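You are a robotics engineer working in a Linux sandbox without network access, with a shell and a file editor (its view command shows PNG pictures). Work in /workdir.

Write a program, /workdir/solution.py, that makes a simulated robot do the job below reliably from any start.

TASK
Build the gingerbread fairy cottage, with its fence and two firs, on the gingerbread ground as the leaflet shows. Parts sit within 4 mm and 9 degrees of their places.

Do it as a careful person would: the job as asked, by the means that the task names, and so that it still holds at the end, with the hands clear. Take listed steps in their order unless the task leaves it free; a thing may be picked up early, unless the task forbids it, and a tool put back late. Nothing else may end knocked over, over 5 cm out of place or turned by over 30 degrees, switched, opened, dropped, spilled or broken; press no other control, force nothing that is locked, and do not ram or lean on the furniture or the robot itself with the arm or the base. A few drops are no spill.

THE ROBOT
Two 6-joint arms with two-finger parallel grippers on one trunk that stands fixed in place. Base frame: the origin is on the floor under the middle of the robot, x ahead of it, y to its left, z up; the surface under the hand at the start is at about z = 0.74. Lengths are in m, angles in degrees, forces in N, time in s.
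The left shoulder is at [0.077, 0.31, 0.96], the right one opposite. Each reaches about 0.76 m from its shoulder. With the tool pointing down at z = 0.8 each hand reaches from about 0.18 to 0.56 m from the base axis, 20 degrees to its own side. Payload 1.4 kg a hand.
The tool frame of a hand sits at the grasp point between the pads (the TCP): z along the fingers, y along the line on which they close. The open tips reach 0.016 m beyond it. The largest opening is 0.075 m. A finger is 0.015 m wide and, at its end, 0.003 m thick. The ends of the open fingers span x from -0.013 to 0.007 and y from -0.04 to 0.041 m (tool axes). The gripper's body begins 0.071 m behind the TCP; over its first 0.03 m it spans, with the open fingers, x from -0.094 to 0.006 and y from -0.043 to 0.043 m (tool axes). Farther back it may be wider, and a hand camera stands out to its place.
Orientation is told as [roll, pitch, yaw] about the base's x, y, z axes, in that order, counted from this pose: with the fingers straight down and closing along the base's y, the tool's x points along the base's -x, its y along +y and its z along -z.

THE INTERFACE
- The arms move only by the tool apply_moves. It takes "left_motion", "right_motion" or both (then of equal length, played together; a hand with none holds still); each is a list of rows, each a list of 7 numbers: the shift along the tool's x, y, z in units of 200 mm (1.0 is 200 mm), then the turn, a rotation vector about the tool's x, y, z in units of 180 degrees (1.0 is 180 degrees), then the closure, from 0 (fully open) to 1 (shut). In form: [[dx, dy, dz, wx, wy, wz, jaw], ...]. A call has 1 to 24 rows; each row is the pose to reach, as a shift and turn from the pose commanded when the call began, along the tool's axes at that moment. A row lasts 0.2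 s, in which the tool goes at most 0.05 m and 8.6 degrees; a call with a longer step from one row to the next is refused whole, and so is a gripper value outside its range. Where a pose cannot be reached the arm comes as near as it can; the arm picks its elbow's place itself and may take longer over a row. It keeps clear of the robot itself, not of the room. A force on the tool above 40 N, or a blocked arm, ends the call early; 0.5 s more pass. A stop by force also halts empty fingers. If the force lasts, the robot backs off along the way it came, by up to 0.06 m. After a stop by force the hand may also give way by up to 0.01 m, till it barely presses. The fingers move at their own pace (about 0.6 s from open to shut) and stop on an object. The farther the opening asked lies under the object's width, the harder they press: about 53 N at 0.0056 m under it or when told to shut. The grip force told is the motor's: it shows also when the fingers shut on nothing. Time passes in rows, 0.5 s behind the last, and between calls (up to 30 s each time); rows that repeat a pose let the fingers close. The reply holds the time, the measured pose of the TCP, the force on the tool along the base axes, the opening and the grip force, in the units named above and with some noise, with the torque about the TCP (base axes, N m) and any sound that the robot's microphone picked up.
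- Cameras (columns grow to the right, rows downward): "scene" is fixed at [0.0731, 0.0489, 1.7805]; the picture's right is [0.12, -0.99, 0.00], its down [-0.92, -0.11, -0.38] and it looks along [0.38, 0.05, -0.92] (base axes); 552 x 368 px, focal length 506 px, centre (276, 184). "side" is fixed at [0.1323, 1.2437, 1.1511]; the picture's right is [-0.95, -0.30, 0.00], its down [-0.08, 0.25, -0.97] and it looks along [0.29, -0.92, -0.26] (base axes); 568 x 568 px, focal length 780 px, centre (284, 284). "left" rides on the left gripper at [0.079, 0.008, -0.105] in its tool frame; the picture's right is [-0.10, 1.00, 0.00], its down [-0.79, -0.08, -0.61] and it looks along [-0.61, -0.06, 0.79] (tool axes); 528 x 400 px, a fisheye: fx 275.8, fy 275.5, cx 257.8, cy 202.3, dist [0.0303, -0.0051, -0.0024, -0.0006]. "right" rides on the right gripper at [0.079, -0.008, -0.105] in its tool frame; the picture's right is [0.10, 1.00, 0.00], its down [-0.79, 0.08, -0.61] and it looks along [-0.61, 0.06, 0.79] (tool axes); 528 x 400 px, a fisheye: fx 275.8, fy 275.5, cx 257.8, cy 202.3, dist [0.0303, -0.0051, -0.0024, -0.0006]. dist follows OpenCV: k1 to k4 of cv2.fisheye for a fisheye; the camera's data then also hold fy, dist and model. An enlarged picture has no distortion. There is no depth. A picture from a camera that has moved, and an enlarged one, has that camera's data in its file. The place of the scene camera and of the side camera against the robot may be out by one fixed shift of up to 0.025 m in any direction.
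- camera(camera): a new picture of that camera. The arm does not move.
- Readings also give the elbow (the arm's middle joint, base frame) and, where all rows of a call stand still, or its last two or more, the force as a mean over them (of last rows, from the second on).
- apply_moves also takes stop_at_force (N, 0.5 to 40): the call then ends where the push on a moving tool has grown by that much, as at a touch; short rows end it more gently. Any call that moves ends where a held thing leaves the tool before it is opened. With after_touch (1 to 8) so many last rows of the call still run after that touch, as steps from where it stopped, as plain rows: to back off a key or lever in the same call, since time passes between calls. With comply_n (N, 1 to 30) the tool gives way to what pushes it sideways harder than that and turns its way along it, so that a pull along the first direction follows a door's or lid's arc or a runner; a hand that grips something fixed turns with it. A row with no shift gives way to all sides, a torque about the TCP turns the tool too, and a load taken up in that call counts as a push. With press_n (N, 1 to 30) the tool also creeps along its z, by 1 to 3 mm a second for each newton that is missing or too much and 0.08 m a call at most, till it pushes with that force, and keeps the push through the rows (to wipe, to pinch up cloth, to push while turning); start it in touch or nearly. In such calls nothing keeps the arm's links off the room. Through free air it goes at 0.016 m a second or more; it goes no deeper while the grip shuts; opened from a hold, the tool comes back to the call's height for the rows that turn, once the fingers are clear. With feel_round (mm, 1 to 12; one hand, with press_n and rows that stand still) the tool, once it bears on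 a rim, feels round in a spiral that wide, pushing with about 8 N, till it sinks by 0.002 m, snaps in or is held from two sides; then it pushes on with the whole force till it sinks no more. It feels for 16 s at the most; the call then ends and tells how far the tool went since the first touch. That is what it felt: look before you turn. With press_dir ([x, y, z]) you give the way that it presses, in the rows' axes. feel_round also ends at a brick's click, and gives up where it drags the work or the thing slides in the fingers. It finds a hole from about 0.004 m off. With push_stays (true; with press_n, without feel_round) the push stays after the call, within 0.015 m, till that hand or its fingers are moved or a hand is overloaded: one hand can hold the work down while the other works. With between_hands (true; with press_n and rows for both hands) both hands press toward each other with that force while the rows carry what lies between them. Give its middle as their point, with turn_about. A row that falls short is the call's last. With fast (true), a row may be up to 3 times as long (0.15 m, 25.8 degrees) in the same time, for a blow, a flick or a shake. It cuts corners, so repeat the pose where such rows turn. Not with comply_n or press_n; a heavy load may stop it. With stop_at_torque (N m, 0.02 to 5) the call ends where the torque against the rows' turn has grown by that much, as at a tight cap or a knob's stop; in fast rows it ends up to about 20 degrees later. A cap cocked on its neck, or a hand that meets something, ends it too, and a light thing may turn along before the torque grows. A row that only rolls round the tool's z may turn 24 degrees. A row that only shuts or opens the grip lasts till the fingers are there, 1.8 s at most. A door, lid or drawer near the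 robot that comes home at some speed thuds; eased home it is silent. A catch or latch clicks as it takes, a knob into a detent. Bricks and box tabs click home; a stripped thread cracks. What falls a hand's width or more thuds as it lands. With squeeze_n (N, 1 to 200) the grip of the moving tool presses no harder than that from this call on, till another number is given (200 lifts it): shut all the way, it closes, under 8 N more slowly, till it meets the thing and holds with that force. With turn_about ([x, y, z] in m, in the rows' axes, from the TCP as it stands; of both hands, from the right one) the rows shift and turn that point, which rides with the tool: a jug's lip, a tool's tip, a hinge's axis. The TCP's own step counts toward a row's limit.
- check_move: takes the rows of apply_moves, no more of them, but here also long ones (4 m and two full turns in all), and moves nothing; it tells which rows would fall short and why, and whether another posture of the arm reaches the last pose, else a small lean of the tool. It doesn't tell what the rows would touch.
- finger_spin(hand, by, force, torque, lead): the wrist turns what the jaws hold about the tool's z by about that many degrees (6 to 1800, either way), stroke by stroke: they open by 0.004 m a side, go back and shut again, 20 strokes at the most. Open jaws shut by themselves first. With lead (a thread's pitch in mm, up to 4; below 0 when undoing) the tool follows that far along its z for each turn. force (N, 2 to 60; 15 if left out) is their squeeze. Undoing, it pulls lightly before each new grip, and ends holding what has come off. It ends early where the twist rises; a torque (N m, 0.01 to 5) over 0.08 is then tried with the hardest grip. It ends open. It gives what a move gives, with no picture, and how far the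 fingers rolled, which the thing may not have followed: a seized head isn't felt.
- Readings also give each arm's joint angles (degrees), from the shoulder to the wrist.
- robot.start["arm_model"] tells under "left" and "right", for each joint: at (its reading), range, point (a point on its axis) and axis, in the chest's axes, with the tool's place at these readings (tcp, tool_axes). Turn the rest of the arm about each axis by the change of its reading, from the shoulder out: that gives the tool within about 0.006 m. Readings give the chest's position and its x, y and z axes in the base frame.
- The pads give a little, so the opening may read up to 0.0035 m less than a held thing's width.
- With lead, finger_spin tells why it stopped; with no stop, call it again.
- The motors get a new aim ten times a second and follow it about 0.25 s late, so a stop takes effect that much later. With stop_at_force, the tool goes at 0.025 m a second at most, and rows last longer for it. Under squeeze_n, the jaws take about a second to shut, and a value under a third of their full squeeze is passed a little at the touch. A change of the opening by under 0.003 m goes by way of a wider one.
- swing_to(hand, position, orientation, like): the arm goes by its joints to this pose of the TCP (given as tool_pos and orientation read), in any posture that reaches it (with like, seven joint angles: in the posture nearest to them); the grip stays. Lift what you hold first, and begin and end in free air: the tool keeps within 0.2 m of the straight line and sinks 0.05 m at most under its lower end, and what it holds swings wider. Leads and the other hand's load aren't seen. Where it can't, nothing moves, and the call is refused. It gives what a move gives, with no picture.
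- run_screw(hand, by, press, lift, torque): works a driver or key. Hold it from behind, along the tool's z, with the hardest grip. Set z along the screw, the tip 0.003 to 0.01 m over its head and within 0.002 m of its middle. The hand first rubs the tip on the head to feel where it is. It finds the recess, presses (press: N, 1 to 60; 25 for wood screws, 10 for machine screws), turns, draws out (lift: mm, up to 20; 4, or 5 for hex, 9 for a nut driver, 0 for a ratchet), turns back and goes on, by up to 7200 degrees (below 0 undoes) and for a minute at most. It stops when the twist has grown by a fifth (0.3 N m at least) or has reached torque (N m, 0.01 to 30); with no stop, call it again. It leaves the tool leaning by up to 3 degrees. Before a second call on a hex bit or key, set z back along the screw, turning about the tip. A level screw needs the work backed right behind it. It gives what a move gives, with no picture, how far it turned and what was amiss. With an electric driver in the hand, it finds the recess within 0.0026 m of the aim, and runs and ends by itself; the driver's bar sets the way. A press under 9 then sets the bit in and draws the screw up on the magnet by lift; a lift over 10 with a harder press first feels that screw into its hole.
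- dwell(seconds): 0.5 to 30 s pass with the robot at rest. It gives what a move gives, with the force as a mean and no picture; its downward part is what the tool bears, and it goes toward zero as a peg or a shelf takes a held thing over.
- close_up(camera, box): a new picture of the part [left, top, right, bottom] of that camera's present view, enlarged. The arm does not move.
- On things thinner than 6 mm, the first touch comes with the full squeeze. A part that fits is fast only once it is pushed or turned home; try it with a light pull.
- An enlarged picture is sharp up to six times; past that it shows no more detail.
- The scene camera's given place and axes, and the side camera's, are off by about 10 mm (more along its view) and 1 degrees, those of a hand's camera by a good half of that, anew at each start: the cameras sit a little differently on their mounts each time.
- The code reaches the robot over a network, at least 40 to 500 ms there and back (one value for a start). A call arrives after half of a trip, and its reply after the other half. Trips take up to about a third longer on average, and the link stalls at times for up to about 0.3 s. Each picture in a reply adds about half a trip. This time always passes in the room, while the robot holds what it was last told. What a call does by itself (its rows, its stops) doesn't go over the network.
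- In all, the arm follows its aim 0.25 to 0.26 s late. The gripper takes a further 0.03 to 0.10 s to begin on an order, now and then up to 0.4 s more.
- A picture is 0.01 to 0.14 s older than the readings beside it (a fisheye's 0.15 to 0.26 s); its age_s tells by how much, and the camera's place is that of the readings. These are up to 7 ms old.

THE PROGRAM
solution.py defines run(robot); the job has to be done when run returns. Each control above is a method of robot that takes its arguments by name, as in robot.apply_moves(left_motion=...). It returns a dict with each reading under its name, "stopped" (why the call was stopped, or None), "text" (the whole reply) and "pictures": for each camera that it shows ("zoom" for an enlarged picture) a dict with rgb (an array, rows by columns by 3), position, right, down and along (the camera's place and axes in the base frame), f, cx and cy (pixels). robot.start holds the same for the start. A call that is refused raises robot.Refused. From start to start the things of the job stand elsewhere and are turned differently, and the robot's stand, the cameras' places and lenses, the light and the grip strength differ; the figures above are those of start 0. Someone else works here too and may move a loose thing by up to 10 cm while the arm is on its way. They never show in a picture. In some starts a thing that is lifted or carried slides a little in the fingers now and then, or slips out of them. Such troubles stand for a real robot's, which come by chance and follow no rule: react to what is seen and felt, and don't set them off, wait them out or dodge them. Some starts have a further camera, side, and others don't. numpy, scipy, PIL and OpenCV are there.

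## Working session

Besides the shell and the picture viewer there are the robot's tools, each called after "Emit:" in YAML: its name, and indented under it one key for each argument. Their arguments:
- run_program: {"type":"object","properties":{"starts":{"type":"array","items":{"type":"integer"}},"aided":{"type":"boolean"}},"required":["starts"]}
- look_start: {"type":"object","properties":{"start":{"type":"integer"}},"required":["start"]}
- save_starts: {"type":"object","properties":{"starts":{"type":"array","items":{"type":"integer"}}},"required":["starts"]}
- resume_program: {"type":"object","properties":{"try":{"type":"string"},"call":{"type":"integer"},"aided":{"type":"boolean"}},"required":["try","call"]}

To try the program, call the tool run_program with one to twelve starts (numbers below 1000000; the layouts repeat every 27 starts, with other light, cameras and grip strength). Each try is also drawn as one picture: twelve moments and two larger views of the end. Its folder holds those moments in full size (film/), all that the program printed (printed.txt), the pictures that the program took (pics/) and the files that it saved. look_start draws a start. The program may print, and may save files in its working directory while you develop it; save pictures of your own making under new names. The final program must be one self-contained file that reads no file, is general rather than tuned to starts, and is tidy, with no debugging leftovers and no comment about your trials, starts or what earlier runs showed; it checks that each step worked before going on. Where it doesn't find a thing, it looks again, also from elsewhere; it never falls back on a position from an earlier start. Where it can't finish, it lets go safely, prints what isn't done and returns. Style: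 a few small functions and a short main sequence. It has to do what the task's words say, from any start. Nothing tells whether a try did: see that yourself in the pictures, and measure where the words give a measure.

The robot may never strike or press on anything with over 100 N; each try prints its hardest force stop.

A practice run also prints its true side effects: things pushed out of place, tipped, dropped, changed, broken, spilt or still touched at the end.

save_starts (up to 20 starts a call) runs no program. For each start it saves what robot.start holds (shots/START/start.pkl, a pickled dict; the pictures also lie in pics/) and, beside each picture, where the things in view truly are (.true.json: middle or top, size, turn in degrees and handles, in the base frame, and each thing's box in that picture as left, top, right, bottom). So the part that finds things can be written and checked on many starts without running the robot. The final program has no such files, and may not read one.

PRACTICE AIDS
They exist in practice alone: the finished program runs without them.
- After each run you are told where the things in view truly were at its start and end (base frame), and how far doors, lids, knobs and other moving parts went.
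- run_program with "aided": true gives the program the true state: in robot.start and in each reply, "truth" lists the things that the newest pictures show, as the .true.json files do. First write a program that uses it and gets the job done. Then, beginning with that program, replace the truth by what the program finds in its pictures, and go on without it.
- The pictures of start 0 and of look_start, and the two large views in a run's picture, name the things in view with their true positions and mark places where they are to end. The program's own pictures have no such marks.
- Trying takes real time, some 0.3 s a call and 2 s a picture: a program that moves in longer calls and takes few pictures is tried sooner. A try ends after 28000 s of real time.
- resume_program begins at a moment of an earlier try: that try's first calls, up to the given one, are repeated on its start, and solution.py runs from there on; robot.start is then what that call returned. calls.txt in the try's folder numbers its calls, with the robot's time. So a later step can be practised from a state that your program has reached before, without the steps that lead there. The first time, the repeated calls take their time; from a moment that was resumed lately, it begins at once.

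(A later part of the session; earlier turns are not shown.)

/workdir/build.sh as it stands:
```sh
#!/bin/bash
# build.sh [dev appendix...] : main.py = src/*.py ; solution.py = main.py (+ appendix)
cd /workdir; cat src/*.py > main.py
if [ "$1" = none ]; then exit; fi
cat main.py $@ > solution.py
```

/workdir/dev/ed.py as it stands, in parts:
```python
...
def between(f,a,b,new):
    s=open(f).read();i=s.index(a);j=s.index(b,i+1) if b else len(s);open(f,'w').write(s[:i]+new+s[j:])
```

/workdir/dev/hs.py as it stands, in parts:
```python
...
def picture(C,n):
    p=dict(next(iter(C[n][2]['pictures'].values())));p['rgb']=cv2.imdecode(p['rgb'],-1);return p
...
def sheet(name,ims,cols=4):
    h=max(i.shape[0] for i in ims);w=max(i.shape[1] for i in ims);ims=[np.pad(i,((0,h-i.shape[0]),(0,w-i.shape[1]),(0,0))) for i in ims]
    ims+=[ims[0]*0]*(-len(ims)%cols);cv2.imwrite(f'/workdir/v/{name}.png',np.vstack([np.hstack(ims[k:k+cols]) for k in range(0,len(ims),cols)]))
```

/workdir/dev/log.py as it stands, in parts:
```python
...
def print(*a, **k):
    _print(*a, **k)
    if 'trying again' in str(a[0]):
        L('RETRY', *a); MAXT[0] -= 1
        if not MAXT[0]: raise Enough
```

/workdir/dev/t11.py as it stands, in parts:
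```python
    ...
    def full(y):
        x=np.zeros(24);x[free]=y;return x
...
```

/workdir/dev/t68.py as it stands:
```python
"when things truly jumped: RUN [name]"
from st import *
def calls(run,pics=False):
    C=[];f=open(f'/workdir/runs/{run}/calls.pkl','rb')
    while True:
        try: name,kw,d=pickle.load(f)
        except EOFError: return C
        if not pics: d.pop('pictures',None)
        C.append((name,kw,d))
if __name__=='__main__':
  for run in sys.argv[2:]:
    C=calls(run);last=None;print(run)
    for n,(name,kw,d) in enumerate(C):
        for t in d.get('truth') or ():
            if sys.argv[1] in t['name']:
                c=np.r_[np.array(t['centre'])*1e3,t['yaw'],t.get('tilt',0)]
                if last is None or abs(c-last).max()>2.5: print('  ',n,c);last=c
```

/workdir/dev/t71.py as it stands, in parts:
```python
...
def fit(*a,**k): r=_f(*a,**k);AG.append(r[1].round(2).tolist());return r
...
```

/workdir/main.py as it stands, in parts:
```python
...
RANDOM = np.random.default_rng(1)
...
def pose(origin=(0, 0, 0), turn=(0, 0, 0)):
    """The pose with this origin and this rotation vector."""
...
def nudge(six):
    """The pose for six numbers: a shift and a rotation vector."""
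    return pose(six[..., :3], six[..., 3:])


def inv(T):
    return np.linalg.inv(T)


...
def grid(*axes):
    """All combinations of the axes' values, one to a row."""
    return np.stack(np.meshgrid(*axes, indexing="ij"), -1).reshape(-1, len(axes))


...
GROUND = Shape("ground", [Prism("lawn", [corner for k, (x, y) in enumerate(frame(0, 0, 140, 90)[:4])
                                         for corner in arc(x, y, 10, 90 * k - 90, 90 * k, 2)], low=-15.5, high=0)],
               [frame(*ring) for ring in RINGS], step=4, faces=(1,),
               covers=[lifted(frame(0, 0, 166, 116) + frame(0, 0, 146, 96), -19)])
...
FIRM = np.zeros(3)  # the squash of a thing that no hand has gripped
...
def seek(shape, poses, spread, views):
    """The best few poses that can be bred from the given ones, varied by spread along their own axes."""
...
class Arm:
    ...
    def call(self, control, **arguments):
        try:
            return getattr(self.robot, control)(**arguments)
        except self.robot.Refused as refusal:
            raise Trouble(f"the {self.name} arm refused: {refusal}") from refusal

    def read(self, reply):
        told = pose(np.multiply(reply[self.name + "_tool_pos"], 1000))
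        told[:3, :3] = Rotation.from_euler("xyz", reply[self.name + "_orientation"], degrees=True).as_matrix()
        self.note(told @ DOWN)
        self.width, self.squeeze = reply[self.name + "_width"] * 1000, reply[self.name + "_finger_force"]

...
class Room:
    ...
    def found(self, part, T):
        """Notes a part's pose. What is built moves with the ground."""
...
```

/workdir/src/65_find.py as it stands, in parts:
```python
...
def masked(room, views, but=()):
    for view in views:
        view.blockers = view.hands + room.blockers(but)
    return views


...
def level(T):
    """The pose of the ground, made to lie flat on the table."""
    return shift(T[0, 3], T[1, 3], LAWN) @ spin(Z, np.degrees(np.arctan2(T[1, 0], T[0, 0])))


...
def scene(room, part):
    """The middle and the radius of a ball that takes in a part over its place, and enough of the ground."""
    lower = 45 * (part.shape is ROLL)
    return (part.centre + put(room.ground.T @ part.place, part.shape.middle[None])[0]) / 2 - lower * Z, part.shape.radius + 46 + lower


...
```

```bash
cd /workdir && cat src/70_grips.py && cat dev/hs.py && cat dev/t71.py dev/t72.py && cat lg
```

```text
# ---------------------------------------------------------------- choosing grips

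HOVER = 13  # how far a part waits over the first thing that it will meet
ROUND_ABOUT = {0: 4, -13: 4, 13: 4, -25: 1.5, 25: 1.5}  # leans round the roll, and how far past its axis the fingers then reach


class Grip:
    """A pose of the tool on a shape, with the width held there and how awkward it is.

    Before it grips and after it lets go, the hand has the given opening and stands back:
    along its fingers, or up the plate where it holds that by the neck.
    """

    def __init__(self, shape, T, width, cost=0.0, gap=12):
        self.T, self.width, self.cost = T, width, cost
        self.by_neck = bool(shape.necks) and abs(T[0, 1]) > 0.9 and T[1, 2] < -0.57
        self.by_horn = self.by_neck and abs(T[0, 3]) > 50  # one finger is then in the gable's slot, with little play
        self.opening = min(round(width) + (6 if self.by_horn else gap), WIDEST)
        x, y, z = put(inv(T), shape.cloud).T
        self.out = T[1, :3] if self.by_neck else -Z
        between = (np.abs(x) < 12) & (np.abs(y) < self.opening / 2 + 5)
        self.back = 30 + 8 * self.by_horn if self.by_neck else 26 - z[between].min(initial=-6)
        self.away = T @ pose(self.out * self.back)


def twins(shape, place):
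    """A place, and the same with the part turned about."""
    both = [place, place @ spin(Z if shape is ROOF else Y, 180)]
    return [T @ spin(Z, angle) for T in both for angle in ROUND_ABOUT] if shape is ROLL else both


def crowds(shape):
    """For each way in which a shape is built in: the obstacles that stand close by then, in the shape's frame."""
    items = [item for step in LEAFLET for item in step]
    for k, (other, place, _) in enumerate(items):
        for twin in twins(shape, place) if other is shape and shape in (WALL, DOOR, POINT) else ():
            points = put(inv(twin), np.concatenate([put(T, built.cloud) for built, T, _ in items[:k]]))
            yield lifted(points[(shape.distance(points) < 45) & (points[:, 1] > 25)], 0)


def face_grips(shape):
    """Fingers on both faces of a plate: for each direction the best few, and the best that fit among its neighbours.

    They cost more than grips on the edges, for they dent the plate.
    """
    body, found, neighbours = shape.prisms[0], [], list(crowds(shape))[:2]
    x, y = (grid(np.arange(-72, 73, 3), np.arange(-66, 67, 3)) + shape.middle[:2]).T
    for angle in -120, -105, -90, -75, -60, *range(-48, 49, 8), 60, 75, 90, 105, 120:
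        poses = pose(np.c_[x, y, 0 * x]) @ spin(Z, angle) @ spin(X, 90) @ shift(z=-8)
        cover = (body.rim(put(poses, grid((-6, -3, 0, 3, 6), (0,), (1, 5, 9, 13)))) < -0.5).mean(1)
        poses, cover = poses[cover > 0.6], cover[cover > 0.6]
        behind_tips = np.arange(0, 120, 2)
        depth = ((body.rim(put(poses, grid((0,), (0,), 16 - behind_tips))) < 0) * behind_tips).max(1)
        aside = np.abs(put(inv(poses), shape.middle[None])[:, 0, 0])
        cost = (angle / 50) ** 2 + aside / 25 + 4 * (1 - cover) + np.abs(depth - 22) / 12
        order = np.argsort(cost)
        order = order[depth[order] < 45]
        for flipped in poses, poses @ spin(Z, 180):
            free = order[keeps_off(hand(7), flipped[order], lifted(thin(shape.cloud, 120), 0)) > -0.1]
            chosen = []
            for k in free:
                if len(chosen) < 3 and all(norm((poses[k] - poses[j])[:3, 3]) > 15 for j in chosen):
                    chosen.append(k)
            for crowd in neighbours if len(free) and abs(angle) < 70 else ():
                space = keeps_off(hand(19), flipped[free], crowd)
                chosen += [free[np.argmin(cost[free] + 10 / np.maximum(space, 0.1))]] * int(space.max() > 3)
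            found += [Grip(shape, flipped[k], 7, cost[k] + 4) for k in set(chosen)]
    return found


def crosswise_grips(shape, centre, width, depth, leans, cost):
    """Fingers that close along y of the centre, come down its z and reach depth beyond it with their lower corner."""
    poses = {lean: spin(Y, lean) @ DOWN @ shift(z=depth - 16 - 5 * abs(np.tan(np.radians(lean)))) for lean in leans}
    return [Grip(shape, centre @ spin(Z, flip) @ T, width, cost + (lean / 35) ** 2) for lean, T in poses.items() for flip in (0, 180)]


def neck_grips(shape, x, y, width):
    """Fingers that come from the top on two edges of a plate, with their lower corner in the middle of the edge."""
    centre = shift(x, y) @ spin(X, -90)
    poses = {lean: spin(Y, lean) @ DOWN @ shift(np.clip(lean / 5, -6, 6), 0, -16) for lean in range(-45, 46, 9)}
    return [Grip(shape, centre @ spin(Z, flip) @ T, width, (lean / 35) ** 2) for lean, T in poses.items() for flip in (90, -90)]


@functools.cache
def grips(shape):
    """All ways to hold a shape."""
    if shape is ROLL:
        return [grip for along in (-40, -20, 0, 20, 40) for angle, depth in ROUND_ABOUT.items() for grip in crosswise_grips(
            shape, shift(z=along) @ spin(Z, angle) @ spin(X, -90) @ spin(Z, 90), 13, depth, range(-45, 46, 15),
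            abs(along) / 25 + (angle / 12) ** 2)]
    if shape is ROOF:
        return [grip for heading in range(0, 180, 15) for grip in crosswise_grips(
            shape, shift(z=11) @ spin(Z, heading), 18, 5.5, (-41, -33, -24, -12, 0, 12, 24, 33, 41), abs(np.sin(np.radians(heading))))]
    found = face_grips(shape)
    for x, y, heading, width in shape.spans:
        for face in 0, 180:
            found += crosswise_grips(shape, shift(x, y) @ spin(X, face) @ spin(Z, heading + 90), width, 2.5, range(-30, 31, 15), 2)
    return found + [grip for neck in shape.necks for grip in neck_grips(shape, *neck)]


class Hold:
    """An arm with a grip, and what follows: a place to put the part in, or the hold that takes it over."""

    def __init__(self, arm, grip, cost, then=None):
        self.arm, self.grip, self.cost, self.then = arm, grip, cost, then


def strain(q):
    """How awkward joint angles are; a posture that will not do counts a hundred."""
    slack = np.minimum(ease(q), 80 - np.abs(q[..., 4] - 90))
    return np.where(slack > 3, 8 / np.maximum(slack, 3), 100)


def holds(room, part, T, move, ways):
    """The holds that can take or leave a part at the pose T, and move it from there by that shift."""
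    obstacles, points, found = room.things(but=[part]), put(T, part.shape.cloud), []
    lowest = points[:, 2].min() + (15 if np.ptp(points[:, 2]) > 45 and part.shape is not ROOF else 0)
    for opening in sorted({grip.opening for grip in ways}):
        alike = [grip for grip in ways if grip.opening == opening]
        tool, away = T @ [grip.T for grip in alike], T @ [grip.away for grip in alike]
        too_low = put(tool, hand(opening).tips)[..., 2].min(1) < lowest - 2
        for arm in room.arms:
            q = arm.solve(np.stack([tool, away, pose(move / 2) @ tool, pose(move) @ tool], 1))
            effort = strain(q).max(1) + 100 * too_low
            chosen = np.nonzero(effort < 100)[0]
            if len(chosen):
                spaces = room.clearance(arm, q[chosen].reshape(-1, 6), obstacles, hand(opening)).reshape(-1, 4).min(1)
                found += [Hold(arm, alike[k], effort[k] + 10 / space, T) for k, space in zip(chosen, spaces) if space > 2]
    return found


def cheapest(found, part):
    """The best of the holds, with a little chance so that one which fails is not tried for ever."""
    if not found:
        raise Trouble(f"no hand can get at the {part.shape.name}")
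    return min(found, key=lambda hold: hold.cost + hold.grip.cost + 0.7 * RANDOM.random())


def takeover(grip, goal, least=5):
    """What it costs to hand a part over from a grip to the goal's.

    None where the hands would come too near, or squeeze it the same way, which crushes it.
    """
    between = inv(grip.T) @ goal.grip.T
    space = abs(between[1, 1]) < 0.6 and hand(grip.opening).distance(put(between, hand(goal.grip.opening).cloud)).min()
    return 4.5 + between[2, 2] + 12 / space if space > least else None


def headroom(room, part):
    """How far a part has to be raised to come free."""
    heights = np.arange(5, 100, 5)
    space = keeps_off(part.shape, pose(np.outer(heights, Z)) @ part.T, room.things(but=[part]))
    if part.built and space.min() < -2.5:
        raise Trouble(f"another part rests on the {part.shape.name}")
    return max(35, heights[space < 3].max(initial=0) + 10)


def pickups(room, part):
    return holds(room, part, part.T, headroom(room, part) * Z, grips(part.shape))


def landings(room, part, ways):
    """The holds that can put a part in its place."""
    return [hold for twin in twins(part.shape, part.place) for hold in holds(room, part, room.ground.T @ twin, (part.entry + HOVER) * Z, ways)]


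def plan(room, part, whim=0):
    """The first of the holds that bring a part to its place, or None. whim adds chance, and weighs against the present grip."""
    holder, plans = room.holder(part), []
    own = [holder.grip] if holder else []
    starts = {(hold.arm, hold.grip): hold.cost for hold in ([Hold(holder, own[0], 0)] if holder else pickups(room, part))}
    ways = grips(part.shape) + own
    goals = landings(room, part, ways)
    for goal in goals:
        goal.cost += 4 * whim * (goal.grip in own)
    for swaps in range(3):
        for goal in goals:
            goal.cost += goal.grip.cost + whim * RANDOM.random()
        plans += [(goal.cost + starts[goal.arm, goal.grip], goal) for goal in goals if (goal.arm, goal.grip) in starts]
        if swaps == 2 or not starts or part.shape in (ROOF, ROLL) or any(cost < 14 + 12 * swaps for cost, _ in plans):
            return min(plans, key=lambda item: item[0], default=(0, None))[1]
        best = {(goal.arm, goal.grip): goal for goal in sorted(goals, key=lambda goal: -goal.cost) if goal.grip not in own}
        takers, goals = sorted(best.values(), key=lambda goal: goal.cost), []
        for arm in room.arms:
            others = [goal for goal in takers if goal.arm is not arm]
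            for grip in ways:
                choice = others[:10] + thin(others[10:], 60 if (arm, grip) in starts else 12)
                options = [(cost + goal.cost, k) for k, goal in enumerate(choice) if (cost := takeover(grip, goal))]
                if options:
                    goals.append(Hold(arm, grip, min(options)[0], choice[min(options)[1]]))


def perch(room, part):
    """A free place of a fir, where one arm can stand a small part and the other can take it on to its own place, or None."""
    host, taken = {DOOR: FORK, FORK: FORK, POINT: POINT}.get(part.shape), [other.place for other in room.parts if other.built or other is part]
    ways, standing, before = [], copy.copy(part), part.place
    for place in (place for step in LEAFLET for shape, place, _ in step if shape is host):
        if not any(place is other for other in taken):
            standing.T, part.place = room.ground.T @ place, place
            legs = plan(room, part), plan(room, standing)
            ways += [(legs[0].cost + legs[1].cost, place)] if all(legs) else []
    part.place = before
    return min((way for way in ways if way[0] < 24), key=lambda way: way[0], default=(0, None))[1]


"harness: rebuild the measures of a run"
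from t68 import *
import cv2
SH={s.name:s for s in [GROUND]+[s for st in LEAFLET for s,_,_ in st]}
def measures(run):
    f=open(f'/workdir/runs/{run}/meas.pkl','rb');ms=[]
    while True:
        try: ms.append(pickle.load(f))
        except EOFError: return ms
def picture(C,n):
    p=dict(next(iter(C[n][2]['pictures'].values())));p['rgb']=cv2.imdecode(p['rgb'],-1);return p
def views_of(C,m):
    out=[]
    for call,T,rng,bl in m['views']:
        p=picture(C,call);v=View(p,T,T[:3,3]+T[:3,2]*rng,[(SH[s] if isinstance(s,str) else hand(s),B) for s,B in bl],DENTED);v.rgb=p['rgb'];v.call=call;out.append(v)
    return out
def true_at(C,n,name):
    for d in C[n::-1]:
        for t in d[2].get('truth') or ():
            if name in t['name']: return t
def true_ground(C,n):
    t=true_at(C,n,'ground');return shift(t['centre'][0]*1e3,t['centre'][1]*1e3,LAWN)@spin(Z,t['yaw'])
class R0:
    "room stand-in for measure"
    def __init__(s,m):
        s.parts=[Part(SH[n],T) for n,T in zip(m['names'],m['before'])]
        for p,q in zip(s.parts,m['squash']): p.squash=q
        s.ground=next((p for p in s.parts if p.shape is GROUND),None)
    def blockers(s,but): return []
    def found(s,p,T): p.T=T
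def draw(v,things,size=500):
    im=np.ascontiguousarray(v.rgb[:,:,::-1]).astype('u1');k=size/im.shape[1];im=cv2.resize(im,None,fx=k,fy=k)
    for (shape,T),col in zip(things,[(0,0,255),(255,0,0),(0,255,255),(255,0,255)]*4):
        for ic,c,rows in features(shape,T,v.T[:3,3],[(shape,T)]):
            for x,y in v.pixels(put(inv(v.T)@T,rows[:,0]))*k:
                if abs(x)+abs(y)<1e4: cv2.circle(im,(int(x),int(y)),1,col,-1)
    cv2.putText(im,str(getattr(v,'call','')),(5,18),0,.6,(255,255,255),2);return im
def sheet(name,ims,cols=4):
    h=max(i.shape[0] for i in ims);w=max(i.shape[1] for i in ims);ims=[np.pad(i,((0,h-i.shape[0]),(0,w-i.shape[1]),(0,0))) for i in ims]
    ims+=[ims[0]*0]*(-len(ims)%cols);cv2.imwrite(f'/workdir/v/{name}.png',np.vstack([np.hstack(ims[k:k+cols]) for k in range(0,len(ims),cols)]))
"rerun measures: RUN call..."
from hs import *
run=sys.argv[1];C=calls(run,True);ms={m['n']:m for m in measures(run)}
_f=M.fit;AG=[]
def fit(*a,**k): r=_f(*a,**k);AG.append(r[1].round(2).tolist());return r
M.fit=fit;M.masked=lambda room,views,but:views
for n in map(int,sys.argv[2:]):
    m=ms[n];r=R0(m);AG.clear();t=time.time();ok=measure(r,r.parts,views_of(C,m))
    print(n,ok,AG,f'{time.time()-t:.1f}s','old',gap(true_ground(C,n),m['after'][-1]),'new',gap(true_ground(C,n),r.parts[-1].T))
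"overlay sheet: RUN name cols size call..."
from hs import *
run=sys.argv[1];C=calls(run,True);ms={m['n']:m for m in measures(run)};ims=[]
for n in map(int,sys.argv[5:]):
    m=ms[n];V=views_of(C,m)
    for v in V[-2:]: ims.append(draw(v,[(SH[s],T) for s,T in zip(m['names'],m['after'])],int(sys.argv[4])))
sheet(sys.argv[2],ims,int(sys.argv[3]))
#!/bin/bash
# lg run [from-pattern]
sed -n "/${2:-STATE surveyed}/,\$p" /workdir/runs/$1/log.txt | sed 's/cpu *[0-9]* //; s/  */ /g; s/\[ /[/g; s/ \]/]/g; s/-0\. /0 /g; s/\. / /g' | cut -c1-${3:-150}
```

```bash
cd /workdir && ./build.sh none && cat dev/t69.py dev/t68.py && ls runs | tail -30 && cd dev && python t71.py 029_start30 171 && python t71.py 029_start27 131
```

```text
"ground agreement against its true error"
from hs import *
for run in sys.argv[1:]:
    C=calls(run);f=open(f'/workdir/runs/{run}/log.txt').read().split('\n');rows=[]
    import re
    for m in measures(run):
        if m['ok'] and m['names'][-1]=='ground':
            l=next(l for l in f if re.match(rf' *{m["n"]} .*measure True',l));ag=np.array(re.search(r'ground \[([^\]]*)\]',l).group(1).split(),float)
            e=gap(true_ground(C,m['n']),m['after'][-1]);rows.append((ag.max(),norm(e[:2]),abs(e[5]),m['n']))
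    r=np.array(rows);print(run,len(r),'agreement pct',np.percentile(r[:,0],(0,10,50,90)).round(2).tolist(),'err pct',np.percentile(r[:,1],(50,90,100)), 'bad',[(int(n),round(float(a),2),round(float(e))) for a,e,y,n in r if e>8 or y>3][:8])
"when things truly jumped: RUN [name]"
from st import *
def calls(run,pics=False):
    C=[];f=open(f'/workdir/runs/{run}/calls.pkl','rb')
    while True:
        try: name,kw,d=pickle.load(f)
        except EOFError: return C
        if not pics: d.pop('pictures',None)
        C.append((name,kw,d))
if __name__=='__main__':
  for run in sys.argv[2:]:
    C=calls(run);last=None;print(run)
    for n,(name,kw,d) in enumerate(C):
        for t in d.get('truth') or ():
            if sys.argv[1] in t['name']:
                c=np.r_[np.array(t['centre'])*1e3,t['yaw'],t.get('tilt',0)]
                if last is None or abs(c-last).max()>2.5: print('  ',n,c);last=c
024_start2
024_start27
024_start28
024_start34
024_start4
024_start8
025_start34
026_start10
026_start13
026_start2
026_start3
026_start34
026_start4
026_start6
026_start8
027_start13
027_start35
027_start38
027_start6
028_start6
029_start27
029_start29
029_start30
029_start31
029_start34
029_start35
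029_start37
029_start40
030_start35
031_start35
171 True [[[0.86, 0.68], [0.47, 0.37]], [[0.86, 0.71], [0.6, 0.42]]] 1.0s old [-11.7  -1.6  -1.3  -0.    0.1   0.4] new [-0.  -1.5 -1.9  0.5  1.5  0.2]
131 True [[[0.44]], [[0.22]]] 0.4s old [-12.8  -4.3   2.3  -0.1   0.   -0.1] new [-12.8  -4.3   2.3  -0.1   0.   -0.1]
```

```bash
cd /workdir && cat src/50_room.py
```

```text
# ---------------------------------------------------------------- moving among the things

REST = np.array([-35, -10, 85, 80, 90, -30.0])
MARGIN = 18  # how far an arm keeps from things on its way


class Part:
    """A thing with its pose T, which is None while it is not found, and the place and entry that it is given."""

    def __init__(self, shape, T=None):
        self.shape, self.T, self.squash = shape, T, FIRM
        self.place, self.entry, self.built = None, 0, False

    @property
    def centre(self):
        return put(self.T, self.shape.middle[None])[0]

    @property
    def on_table(self):
        return put(self.T, self.shape.cloud)[:, 2].min() < TABLE + 4


def keeps_off(shape, poses, obstacles):
    """How far a shape keeps from the obstacles in each of its poses, up to 40 mm."""
    middles = put(poses, shape.middle[None])[:, 0]
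    reach = shape.radius + 40 + obstacles[:, 3]
    close = box_distance(obstacles[:, :3], middles.min(0), middles.max(0)) < reach
    obstacles, reach = obstacles[close], reach[close]
    which, point = np.nonzero(norm(obstacles[:, :3] - middles[:, None]) < reach)
    local = np.einsum("ni,nij->nj", obstacles[point, :3] - poses[which, :3, 3], poses[which, :3, :3])
    least = np.full(len(poses), 40.0)
    np.minimum.at(least, which, shape.distance(local) - obstacles[point, 3])
    return least


def leg(a, b):
    return np.linspace(a, b, int(np.abs(b - a).max() / 2) + 2)


def connect(start, goal, advance):
    """Postures that lead from start to goal, or None: trees grow from both ends, with less and less margin, until they meet."""
    trees, target = ([[start]], [[goal]]), goal
    for turn in range(600):
        for tree in trees[::(-1) ** turn]:
            branch = min(tree, key=lambda branch: norm(branch[-1] - target))
            target = advance(branch[-1], target, max(MARGIN - turn / 25, MARGIN / 2))
            tree.append(branch + [target])
        if np.array_equal(trees[0][-1][-1], trees[1][-1][-1]):
            return trees[0][-1] + trees[1][-1][-2::-1]
        aloft = RANDOM.uniform(0.3, min(0.8 + turn / 10, 3)) * RANDOM.normal((0, -14, -3, 6, 0, 0), (8, 10, 12, 10, 10, 10))
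        target = np.clip(start + np.clip(RANDOM.uniform(-0.3, 1.3), 0, 1) * (goal - start) + aloft, *(LIMITS + (8, -8)).T)
    return None


class Room:
    """The two arms and what is known to stand about."""

    def __init__(self, robot):
        self.arms = Arm(robot, "left"), Arm(robot, "right")
        self.ground, self.parts = Part(GROUND), [Part(shape) for step in LEAFLET for shape, _, _ in step]
        self.leaflet = self.racks = self.boards = np.zeros((0, 3))  # points on them
        self.table = None  # the corners of the part of it that is known
        self.handled = False  # from then on parts may be dented, or lie as they fell

    @property
    def floor(self):
        """Nothing unknown stands higher than this."""
        lost = [part.shape for part in self.parts if part.T is None and part.shape not in (ROOF, ROLL)]
        return max([LAWN + 7] + [RACK + shape.cloud[:, 1].max() for shape in lost])

    def fence_off_leaflet(self):
        """Notes the nearest place where the leaflet can stand, leaning back behind the ground and the parts."""
        y, up = grid(self.ground.T[1, 3] + np.arange(-250, 451, 20), np.arange(0, 270, 20)).T
        foot = put(self.ground.T, grid((-160, 160), (-110, 110), (0,)))[:, 0].max() + 10 + 0 * y
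        for part in self.known():
            foot = np.maximum(foot, (np.abs(y - part.centre[1]) < 150) * (put(part.T, part.shape.cloud)[:, 0].max() + 40))
        self.leaflet = np.c_[foot + 0.45 * up, y, TABLE + up]

    def other(self, arm):
        return self.arms[arm is self.arms[0]]

    def free_arm(self, y):
        """The arm for that side of the table, or the other if it holds something."""
        arm = self.arms[int(y < 40)]
        return self.other(arm) if arm.load else arm

    def holder(self, part):
        return next((arm for arm in self.arms if arm.load is part), None)

    def known(self, but=()):
        return [part for part in self.parts if part.T is not None and part not in but]

    def blockers(self, but=()):
        return [(part.shape, part.T) for part in (self.ground, *self.parts) if part.T is not None and part not in but]

    def found(self, part, T):
        """Notes a part's pose. What is built moves with the ground."""
        if part is self.ground and part.T is not None:
            for other in self.known():
                other.T = T @ inv(part.T) @ other.T if other.built else other.T
        if part.shape is ROLL and not self.holder(part):
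            T = T @ spin(Z, np.degrees(np.arctan2(-T[2, 0], T[2, 1])))
        part.T = T
        if self.holder(part):
            self.holder(part).grasp = inv(T) @ self.holder(part).T

    def things(self, but=()):
        """Points on the things to keep off, each with a radius."""
        return lifted(np.concatenate([self.leaflet] + [put(part.T, part.shape.cloud) for part in self.known(but)]), 0)

    def limbs(self, arm):
        """The same for an arm, as it stands and where it is bound."""
        poses = np.r_[[arm.T], arm.bound]
        return np.r_[lifted(put(poses, arm.hand.cloud).reshape(-1, 3), 0), lifted(arm.balls(arm.solve(poses)).reshape(-1, 3), 50)]

    def obstacles(self, arm):
        return np.r_[self.things(but=[arm.load]), self.limbs(self.other(arm))]

    def clearance(self, arm, q, obstacles, at_work=None):
        """How far the arm and its load keep from the obstacles, the table and the trunk, at each of the joint angles.

        Given a hand at_work, it is told for that hand without a load, and the fingertips may go low.
        """
        T, balls, gripper = arm.tool(q), arm.balls(q), at_work or arm.hand
        least, outer = keeps_off(gripper, T, obstacles), [gripper.corners] + ([] if at_work else [gripper.tips])
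        if arm.load and not at_work:
            outer.append(put(inv(arm.grasp), thin(arm.load.shape.cloud, 80)))
            least = np.minimum(least, keeps_off(arm.load.shape, T @ inv(arm.grasp), obstacles))
        x, y, z = np.moveaxis(put(T, np.concatenate(outer)), -1, 0)
        trunk = np.minimum(np.maximum(x - 150, z - 920), np.hypot(x - 70, np.abs(y) - 300) - 60)
        least = np.minimum(least, np.minimum(z - self.floor, np.minimum(trunk, x - 70)).min(-1))
        least = np.minimum(least, balls[..., 2].min(-1) - 45 - self.floor)
        high = obstacles[obstacles[:, 2] > 830]
        high = np.r_[high[high[:, 3] > 0], thin(high, 150)]
        return np.minimum(least, (norm(balls[:, :, None] - high[:, :3]) - high[:, 3]).min((1, 2), initial=999) - 50)

    def route(self, arm, goal):
        """Joint angles that lead clear of everything to the goal, or None. Near its ends the way may be as tight as they are."""
        ends, obstacles = np.array([arm.aim, goal]), self.obstacles(arm)
        tight = self.clearance(arm, ends, obstacles) - 2

        def advance(a, b, margin):
            """How far the arm gets from a towards b."""
            path = leg(a, b)
            needed = np.minimum(margin, (tight + norm(path[:, None] - ends) * margin / 36).min(1))
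            for k in range(0, len(path), 12):
                blocked = self.clearance(arm, path[k:k + 12], obstacles) < needed[k:k + 12]
                if blocked.any():
                    return path[max(k + blocked.argmax() - 3, 0)]
            return b

        ways = connect(*ends, advance)
        if ways is None:
            return None
        ways, path = [*np.linspace(ways[:-1], ways[1:], 3, endpoint=False, axis=1).reshape(-1, 6), goal], []
        while len(ways) > 1:
            k = next((k for k in range(len(ways) - 1, 1, -1) if advance(ways[0], ways[k], MARGIN) is ways[k]), 1)
            path, ways = [*path, *leg(ways[0], ways[k])], ways[k:]

    def travel(self, arm, goal, rest=0):
        path = self.route(arm, goal)
        other = self.other(arm)
        if path is None and not other.load:
            self.park(other)
            path = self.route(arm, goal)
        if path is None:
            raise Trouble(f"no free way for the {arm.name} arm")
        arm.follow(path, rest=rest)

    def park(self, arm):
        if norm(arm.aim - REST) > 1:
            path = self.route(arm, REST)
            if path is None:
                raise Trouble(f"no free way back for the {arm.name} arm")
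            arm.follow(path)

    def stands(self, arm, target, near, far, count=5000):
        """Random postures from which the arm's camera sees the target clear of its fingers, and the camera's places."""
        heading, dip, roll, up, aside = RANDOM.uniform((0, 95, 0, -24, -22), (360, 180, 360, -12, 22), (count, 5)).T
        camera = (pose(target) @ spin(Z, heading) @ spin(Y, dip) @ pose(np.outer(-RANDOM.uniform(near, far, count), Z))
                  @ spin(Z, roll) @ spin(X, up) @ spin(Y, aside))
        q = arm.solve(camera @ inv(arm.mount))
        fine = (ease(q) > 6) & (np.abs(q[:, 4] - 90) < 65)
        return q[fine], camera[fine, :3, 3]
```

```bash
cd /workdir && cat > dev/e1.py <<'EOF'
exec(open('dev/ed.py').read())
between('src/65_find.py','def measure(','def scene(','''def doubt(part):
    """How far a part may be from where it is presumed, along and about its own axes."""
    return (6, 6, 2, 0.12, 0.12, 3) if part.shape is GROUND else (6, 6, 6, 4, 4, 4)


def seek_nearby(part, views):
    """A fresh guess at a part's pose. The icing round the ground's slots also fits one line off, so that is tried as well."""
    middle, spread = pose(part.shape.middle), (25, 25, 2, 1, 1, 4) if part.shape is GROUND else 9
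    about = part.T @ middle @ nudge(RANDOM.normal(size=(20000, 6)) * spread) @ inv(middle)
    T = seek(part.shape, about, np.full(6, 3.0), views)[0][0]
    if part.shape is not GROUND:
        return T
    rivals = [level(T), *level(part.T) @ pose(grid((0, 12, -12), (0, 12, -12), (0,)))]
    return max(rivals, key=lambda T: fit([(GROUND, T, doubt(part), FIRM)], views, reaches=(5, 4, 3, 2, 1))[1].sum())


def measure(room, parts, views):
    """Fits the parts, with the ground last, to the views as the last camera sees them. Tells if all agree.

    What agrees poorly is sought anew nearby. The ground has to agree well for that, as its like slots half fit one another.
    """
    poses, views = [level(part.T) if part is room.ground else part.T for part in parts], masked(room, views, but=parts)
    results = []
    for again in True, False:
        fitted, agreement = fit([(part.shape, T, doubt(part), part.squash) for part, T in zip(parts, poses)], views)
        second, best = np.sort(agreement)[:, -2:].T[[0, -1]]
        if min(best) > 0.4 and min(second) > 0.2:
            results.append((agreement.sum(), fitted))
        doubted = (best < [0.62 if part is room.ground else 0.4 for part in parts]) | (second < 0.2)
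        if not (again and doubted.any()):
            break
        poses = [seek_nearby(part, views) if poor else T for part, T, poor in zip(parts, poses, doubted)]
    for part, T in zip(parts[::-1], max(results, key=lambda result: result[0])[1][::-1]) if results else ():
        room.found(part, T)
    return bool(results)


''')
EOF
python dev/e1.py; cat dev/ed.py; ./build.sh none; cd dev; python t69.py 029_start27 029_start29 029_start30 029_start31 029_start34 029_start35 029_start40; sed -i 's/print(n,ok,AG,/print(n,ok,AG[0],AG[-1],/' t71.py; python t71.py 029_start30 171 171 171 && python t71.py 029_start27 131 131
```

```text
def sub(f,a,b):
    s=open(f).read();assert s.count(a)==1,(f,a,s.count(a));open(f,'w').write(s.replace(a,b))
def between(f,a,b,new):
    s=open(f).read();i=s.index(a);j=s.index(b,i+1) if b else len(s);open(f,'w').write(s[:i]+new+s[j:])
029_start27 63 agreement pct [0.41, 0.6, 0.69, 0.81] err pct [ 4.6  6.8 13.6] bad [(119, 0.6, 14), (122, 0.6, 10), (131, 0.44, 14), (146, 0.41, 11)]
029_start29 3 agreement pct [0.67, 0.7, 0.82, 0.84] err pct [3.3 4.  4.2] bad []
029_start30 45 agreement pct [0.46, 0.47, 0.77, 0.84] err pct [ 1.8 12.3 12.8] bad [(126, 0.47, 13), (143, 0.46, 10), (157, 0.47, 12), (165, 0.46, 12), (171, 0.47, 12), (177, 0.47, 13), (183, 0.47, 12), (189, 0.48, 12)]
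029_start31 52 agreement pct [0.64, 0.7, 0.78, 0.85] err pct [1.4 3.2 3.8] bad []
029_start34 26 agreement pct [0.41, 0.41, 0.43, 0.44] err pct [5.8 8.4 9.4] bad [(114, 0.43, 9), (117, 0.43, 9), (125, 0.42, 5), (127, 0.43, 8), (135, 0.42, 5), (137, 0.42, 8), (145, 0.41, 7), (147, 0.41, 9)]
029_start35 43 agreement pct [0.62, 0.66, 0.73, 0.83] err pct [3.5 4.5 5.8] bad []
029_start40 62 agreement pct [0.58, 0.63, 0.73, 0.82] err pct [3.7 5.9 6.4] bad []
171 True [[0.86, 0.68], [0.47, 0.37]] [[0.87, 0.68], [0.7, 0.63]] 3.2s old [-11.7  -1.6  -1.3  -0.    0.1   0.4] new [-0.  -1.5 -1.2 -0.   0.2  0.4]
171 True [[0.86, 0.68], [0.47, 0.37]] [[0.87, 0.68], [0.7, 0.63]] 2.8s old [-11.7  -1.6  -1.3  -0.    0.1   0.4] new [-0.  -1.5 -1.2 -0.   0.2  0.4]
171 True [[0.86, 0.68], [0.47, 0.37]] [[0.87, 0.68], [0.7, 0.63]] 2.5s old [-11.7  -1.6  -1.3  -0.    0.1   0.4] new [-0.  -1.5 -1.2 -0.   0.2  0.4]
131 True [[0.44]] [[0.63]] 1.4s old [-12.8  -4.3   2.3  -0.1   0.   -0.1] new [ 0.  -6.   0.7 -0.1  0.2 -0.2]
131 True [[0.44]] [[0.63]] 1.6s old [-12.8  -4.3   2.3  -0.1   0.   -0.1] new [ 0.  -6.   0.7 -0.1  0.2 -0.2]
```

```bash
cd /workdir && cat dev/log.py dev/st.py && ./lg 029_start37 "." 170 | head -90
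```

```text
import sys
np.set_printoptions(precision=1, suppress=True, linewidth=200)
_log = open('log.txt', 'w'); _ms = open('meas.pkl', 'wb'); SPY = None; ROOM = None
def L(*a): print(f'{SPY.n:4d} {SPY.t:6.0f} cpu{time.process_time():4.0f}', *a, file=_log, flush=True)
def wrap(owner, name, after):
    old = owner[name] if isinstance(owner, dict) else getattr(owner, name)
    def new(*a, **k):
        try: r = old(*a, **k)
        except Trouble as e: L(name, 'TROUBLE', e); raise
        after(r, *a, **k); return r
    owner.__setitem__(name, new) if isinstance(owner, dict) else setattr(owner, name, new)
G_ = globals()
def state(room):
    return dict(arms=[{k: getattr(a, k) for k in ('offset', 'base', 'mount', 'told_mount', 'aim', 'q', 'opening', 'width', 'grasp', 'lens')} for a in room.arms],
                loads=[room.parts.index(a.load) if a.load else None for a in room.arms], ground=room.ground.T, parts=[{k: v for k, v in vars(p).items() if k not in ('shape', 'th')} for p in room.parts], colours=room.handled, leaflet=room.leaflet, racks=room.racks, boards=room.boards, table=room.table)
def restore(room, s):
    for a, d, k in zip(room.arms, s['arms'], s['loads']): a.__dict__.update(d); a.load = None if k is None else room.parts[k]
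    room.ground.T, room.leaflet = s['ground'], s['leaflet']
    room.handled = s['colours'] is True or isinstance(s['colours'], dict) and s['colours'] == DENTED
    for p, e in zip(room.parts, s['parts']): vars(p).update(e)
    if 'table' in s: room.racks, room.boards, room.table = s['racks'], s['boards'], s['table']
    elif room.parts[0].T is not None:
        room.racks = points_on(Part(next(p.shape for p in room.parts if p.shape.name == n), T) for n, T in s['racks']); e = points_on([room.ground, *room.parts])[:, :2]; e = np.r_[e, room.racks[:, :2]]; room.table = e.min(0), e.max(0)
def keep(room, tag): L('STATE', tag); pickle.dump(state(room), open(f'state{SPY.n}.pkl', 'wb'))
def _snap(v, room, arm, *a): v.call = SPY.n; v.truth = SPY.truth
wrap(G_, 'snap', _snap)
_LASTFIT = [None]
wrap(G_, 'fit', lambda r, *a, **k: _LASTFIT.__setitem__(0, r))
_measure = measure
def measure(room, parts, views, **k):
    before = [p.T for p in parts]; ok = _measure(room, parts, views, **k); ag = _LASTFIT[0][1]
    L('measure', ok, [v.call for v in views], *[f'{p.shape.name} {np.array2string(a, precision=2)} moved {gap(b @ pose(p.shape.middle), p.T @ pose(p.shape.middle))}' for p, b, a in zip(parts, before, ag)])
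    pickle.dump(dict(n=SPY.n, ok=ok, names=[p.shape.name for p in parts], before=before, squash=[p.squash for p in parts], after=[p.T for p in parts], views=[(v.call, v.T, v.range, [(getattr(s, 'name', None) or s.opening, T) for s, T in v.blockers]) for v in views]), _ms); _ms.flush()
    return ok
wrap(G_, 'best_pose', lambda r, shape, poses, views: r[1] > 0.8 and r[2] > .25 and L(' pose', shape.name, [getattr(v, 'call', 0) for v in views], put(r[0], shape.middle[None])[0], f'{r[1]:.2f} {r[2]:.2f}'))
wrap(G_, 'identify', lambda r, room, arm, wanted, lead, views: L('identify', lead.shape.name, r, 'left', sum(p.T is None for p in wanted)))
def _plan(h, room, part, *a, **k):
    t = ''
    while isinstance(h, Hold): g = h.grip; t += f' {h.arm.name} w{g.width:.0f} tips {put(g.T, np.array([[0, 0, 16]]))[0]} z {np.array2string(g.T[:3, 2], precision=2)} cost {h.cost:.1f};'; h = h.then
    L('plan', part.shape.name, t)
wrap(G_, 'plan', _plan)
wrap(Arm, 'stroke', lambda r, arm, start, end, beyond, trim: L(f'  stroke passed {r[0]:.1f} sq {arm.width:.1f}/{arm.squeeze:.0f}', 'load' if arm.load else 'tool', gap(end @ inv(arm.grasp), arm.load.T) if arm.load else gap(end, arm.T), 'F', SPY.last[arm.name + '_contact_force']))
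for _n in ('push_home', 'start_in', 'lay_on'):
    wrap(G_, _n, lambda r, arm, part, goal, *a, _n=_n: L('  ' + _n, r, gap(goal, part.T), 'F', SPY.last[arm.name + '_contact_force']))
def _seated(r, room, part):
    off = offset(room, part, part.shape.middle)
    if norm(off[:3]) < 60: L('seated', part.shape.name, r, off)
wrap(G_, 'seated', _seated)
wrap(G_, 'straighten', lambda r, room, part, v: L('straightened', part.shape.name))
wrap(G_, 'best_pull', lambda r, room: L('pull', r, room.ground.T[:2, 3], round(np.degrees(np.arctan2(room.ground.T[1, 0], room.ground.T[0, 0])))))
wrap(G_, 'bring_near', lambda r, room: keep(room, 'drawn'))
wrap(G_, 'tow', lambda r, room, riders, ways, pull, v: L('towed', riders[0].shape.name, pull, riders[0].centre, [a.q - a.aim for a in room.arms]))
wrap(G_, 'let_go', lambda r, room, arm, g: L('  let_go', arm.name, round(arm.opening)))
for _n in ('approach', 'meeting', 'vantage', 'locate_ground', 'search_again', 'set_down'): wrap(G_, _n, lambda *a, **k: None)
def true_errors():
    things = [(t, *truth_pose(t)) for t in SPY.truth or ()]; G = [T for t, s, T in things if s is GROUND]; out = []
    for t, s, T in things if G else ():
        if s is None or s is GROUND: continue
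        c = put(inv(G[0]), np.array([t['centre']]) * 1e3)[0]
        off = min((c - put(p, s.middle[None])[0] for step in LEAFLET for sh, p, _ in step if sh is s), key=norm)
        if norm(off) < 40: out.append(f"{s.name[:4]}{np.array2string(off, precision=0)}t{t['tilt']}")
    return ' '.join(out)
wrap(G_, 'carry_in', lambda r, room, part, *a, **k: L('TRUE', true_errors()))
wrap(G_, 'build', lambda r, room, part, **k: keep(room, ('checked ' if k else 'built ') + part.shape.name))
wrap(Arm, 'clasp', lambda r, arm, w, **k: L(f'  clasp {w:.0f} -> {arm.width:.1f}', SPY.last[arm.name + '_finger_force']))
wrap(G_, 'survey', lambda r, room: keep(room, 'surveyed'))
wrap(G_, 'learn_arms', lambda r, room, lead: (keep(room, 'learnt'), L([(a.offset, gap(a.told_mount, a.mount)) for a in room.arms])))
_init = Room.__init__
def _roominit(self, robot):
    global ROOM
    _init(self, robot); ROOM = self
Room.__init__ = _roominit
_run = run
def run(robot):
    global SPY
    SPY = Spy(robot)
    try: _run(SPY)
    except Enough: pass
    except Exception: traceback.print_exc(file=sys.stdout)
    L('end'); print(f'end t={SPY.t:.0f} calls={SPY.n} cpu={time.process_time():.0f} built={sum(p.built for p in ROOM.parts)}', true_errors())
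class Enough(Exception): pass
MAXT = [9]; _print = print
def print(*a, **k):
    _print(*a, **k)
    if 'trying again' in str(a[0]):
        L('RETRY', *a); MAXT[0] -= 1
        if not MAXT[0]: raise Enough
from fake import *
import collections
np.set_printoptions(precision=1,suppress=True,linewidth=220)
def room_at(run,call):
    s=pickle.load(open(f'/workdir/runs/{run}/state{call}.pkl','rb'));room=M.Room(Fake(0))
    for a,d,k in zip(room.arms,s['arms'],s['loads']): a.__dict__.update(d);a.load=None if k is None else room.parts[k]
    room.ground.T,room.leaflet,room.handled=s['ground'],s['leaflet'],s['colours'] is True or s['colours']==DENTED
    for p,e in zip(room.parts,s['parts']):
        vars(p).update(e)
        if p.place is not None: p.place=next(pl for st in LEAFLET for _,pl,_ in st if np.allclose(pl,p.place))
    if 'table' in s: room.racks,room.boards,room.table=s['racks'],s['boards'],s['table']
    return room
def view_at(room,C,n,target):
    p=pic(C[n]);arm=room.arms[C[n][1]['camera']=='right'];arm.load=None;arm.note(camera_pose(p)@inv(arm.told_mount))
    v=View(p,arm.T@arm.mount,np.array(target),[(hand(75),arm.T)],DENTED if room.handled else COLOURS);v.rgb=p['rgb'];return v
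def replay(run,call,held=None):
    "room at a call: last state, then measured poses, arms as read; held=(arm index, part index, clasp call)"
    import glob
    st=max(n for n in(int(f.split('state')[-1][:-4]) for f in glob.glob(f'/workdir/runs/{run}/state*.pkl')) if n<=call)
    room=room_at(run,st);C=[];f=open(f'/workdir/runs/{run}/calls.pkl','rb')
    for n in range(call+1):
        name,kw,d=pickle.load(f);d.pop('pictures');C.append(d)
    def arms_at(n):
        d=next(d for d in C[n::-1] if 'left_width' in d)
        for a in room.arms: a.read(d);a.aim=a.q;a.opening=a.width
    f=open(f'/workdir/runs/{run}/meas.pkl','rb');ms=[]
    while True:
        try: m=pickle.load(f)
        except EOFError: break
        if st<m['n']<=call and m['ok']: ms.append(m)
    if held:
        arm,part=room.arms[held[0]],room.parts[held[1]]
        m=[m for m in ms if m['names'][0]==part.shape.name][-1];arms_at(max(held[2],m['n']));part.T=m['after'][0];arm.load,arm.grasp=part,inv(part.T)@arm.T
    arms_at(call);return room
 5 5 pose ground [0] [496 21.8 759.7] 1.39 0.37
 35 93 STATE learnt
 35 93 [(array([0.8, 0.4, -0.1, 0 , 3.7, -2.7]), array([3.4, 2.9, -1.6, -0.2, -0.1, -0.1])), (array([-0.1, -0.5, 0.7, -4.1, -1.3, 6.1]), array([1.6, 1.3, 2.2, 0.3, 0.1, 0
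 37 96 pose doorway gable [37] [559.6 300.5 810.2] 1.66 0.72
 39 99 pose doorway gable [37, 39] [559.8 299.4 809.8] 1.64 0.78
 39 99 pose window gable [37, 39] [559.8 299.4 809.7] 1.49 0.67
 39 99 identify doorway gable True left 12
 39 99 pose wall [37] [505.4 303.3 774.3] 1.78 0.75
 41 104 pose wall [37, 41] [455.4 306.3 774.7] 1.32 0.67
 41 104 identify wall True left 11
 41 104 pose wall [37] [505.7 303.2 773.7] 1.78 0.75
 43 108 pose wall [37, 43] [504.8 302.8 773.8] 1.48 0.78
 43 108 identify wall True left 10
 43 108 pose roof [37] [379.6 426.2 759.1] 0.90 0.33
 45 115 pose roof [37, 45] [354.1 428.4 759.2] 1.68 0.79
 45 115 identify roof True left 9
 47 119 pose roof [47] [340.4 281.5 756.4] 2.59 0.79
 49 125 pose roof [47, 49] [338 277.5 758.5] 2.15 0.81
 49 125 identify roof True left 8
 53 137 pose fence [53] [445.2 -328.7 768.7] 1.91 0.82
 55 141 pose fence [53, 55] [445.4 -329.2 772.3] 1.70 0.78
 55 141 identify fence True left 7
 55 141 pose door [53] [445.1 -230.9 769.1] 1.46 0.79
 57 144 pose door [53, 57] [445.5 -228.1 771.7] 1.18 0.78
 57 144 identify door True left 6
 57 144 pose ridge roll [53] [614.4 -230.6 767.2] 1.02 0.56
 59 149 pose ridge roll [53, 59] [634.5 -230.7 746.5] 1.08 0.60
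 59 149 identify ridge roll True left 5
 61 153 pose pointed fir half [61] [538 -242.2 795.4] 0.85 0.32
 63 158 identify pointed fir half False left 5
 69 173 pose pointed fir half [69] [552.7 -342.9 783.7] 0.91 0.41
 75 186 identify pointed fir half True left 4
 79 193 pose window gable [79] [609.8 295 808.8] 1.55 0.88
 81 196 pose window gable [79, 81] [608.7 296.4 809.4] 1.53 0.85
 81 196 identify window gable True left 3
 108 244 identify forked fir half False left 3
 112 253 identify pointed fir half False left 3
 118 268 identify pointed fir half False left 3
 131 296 identify forked fir half False left 3
 133 300 identify pointed fir half False left 3
 135 306 identify pointed fir half False left 3
 135 306 survey TROUBLE not to be found: forked fir half, forked fir half, pointed fir half
 137 314 end
```

```bash
cd /workdir/dev && cat > t75.py <<'EOF'
"plain pictures: RUN name cols size call..."
from hs import *
C=calls(sys.argv[1],True);ims=[]
for n in map(int,sys.argv[5:]):
    im=np.ascontiguousarray(picture(C,n)['rgb'][:,:,::-1]).astype('u1');k=int(sys.argv[4])/im.shape[1];im=cv2.resize(im,None,fx=k,fy=k,interpolation=cv2.INTER_AREA)
    cv2.putText(im,str(n),(5,18),0,.6,(255,255,255),2);ims.append(im)
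sheet(sys.argv[2],ims,int(sys.argv[3]))
for t in next(d[2]['truth'] for d in C if d[2].get('truth')) if 0 else (): pass
EOF
python t75.py 029_start37 f37 4 420 53 61 63 69 71 73 75 112; python - <<'EOF'
from hs import *
C=calls('029_start37')
seen={}
for d in C:
    for t in d[2].get('truth') or (): seen[t['name']]=t
for t in seen.values(): print(t['name'],np.array(t['centre'])*1e3,t['yaw'],t.get('tilt'))
EOF
```

```text
gingerbread ground [518.  13. 751.] -88.0 0
doorway gable [555. 296. 811.] -93.0 4
window gable [605. 293. 811.] -93.0 4
cottage door [ 440. -235.  775.] -89.0 0
cottage fence [ 441. -332.  771.] -89.0 0
cottage wall [501. 298. 776.] -93.0 0
forked fir half [ 491. -348.  788.] -89.0 0
pointed fir half [ 541. -347.  792.] -89.0 0
cottage roof [337. 273. 760.] -5.0 0
wafer ridge roll [ 627. -235.  746.] -33.0 0
moss brownie [ 388. -530.  758.] -90.0 0
marble roof board [344. 348. 744.] -95.0 0Traceback (most recent call last):
  File "<stdin>", line 6, in <module>
KeyError: 'yaw'
```

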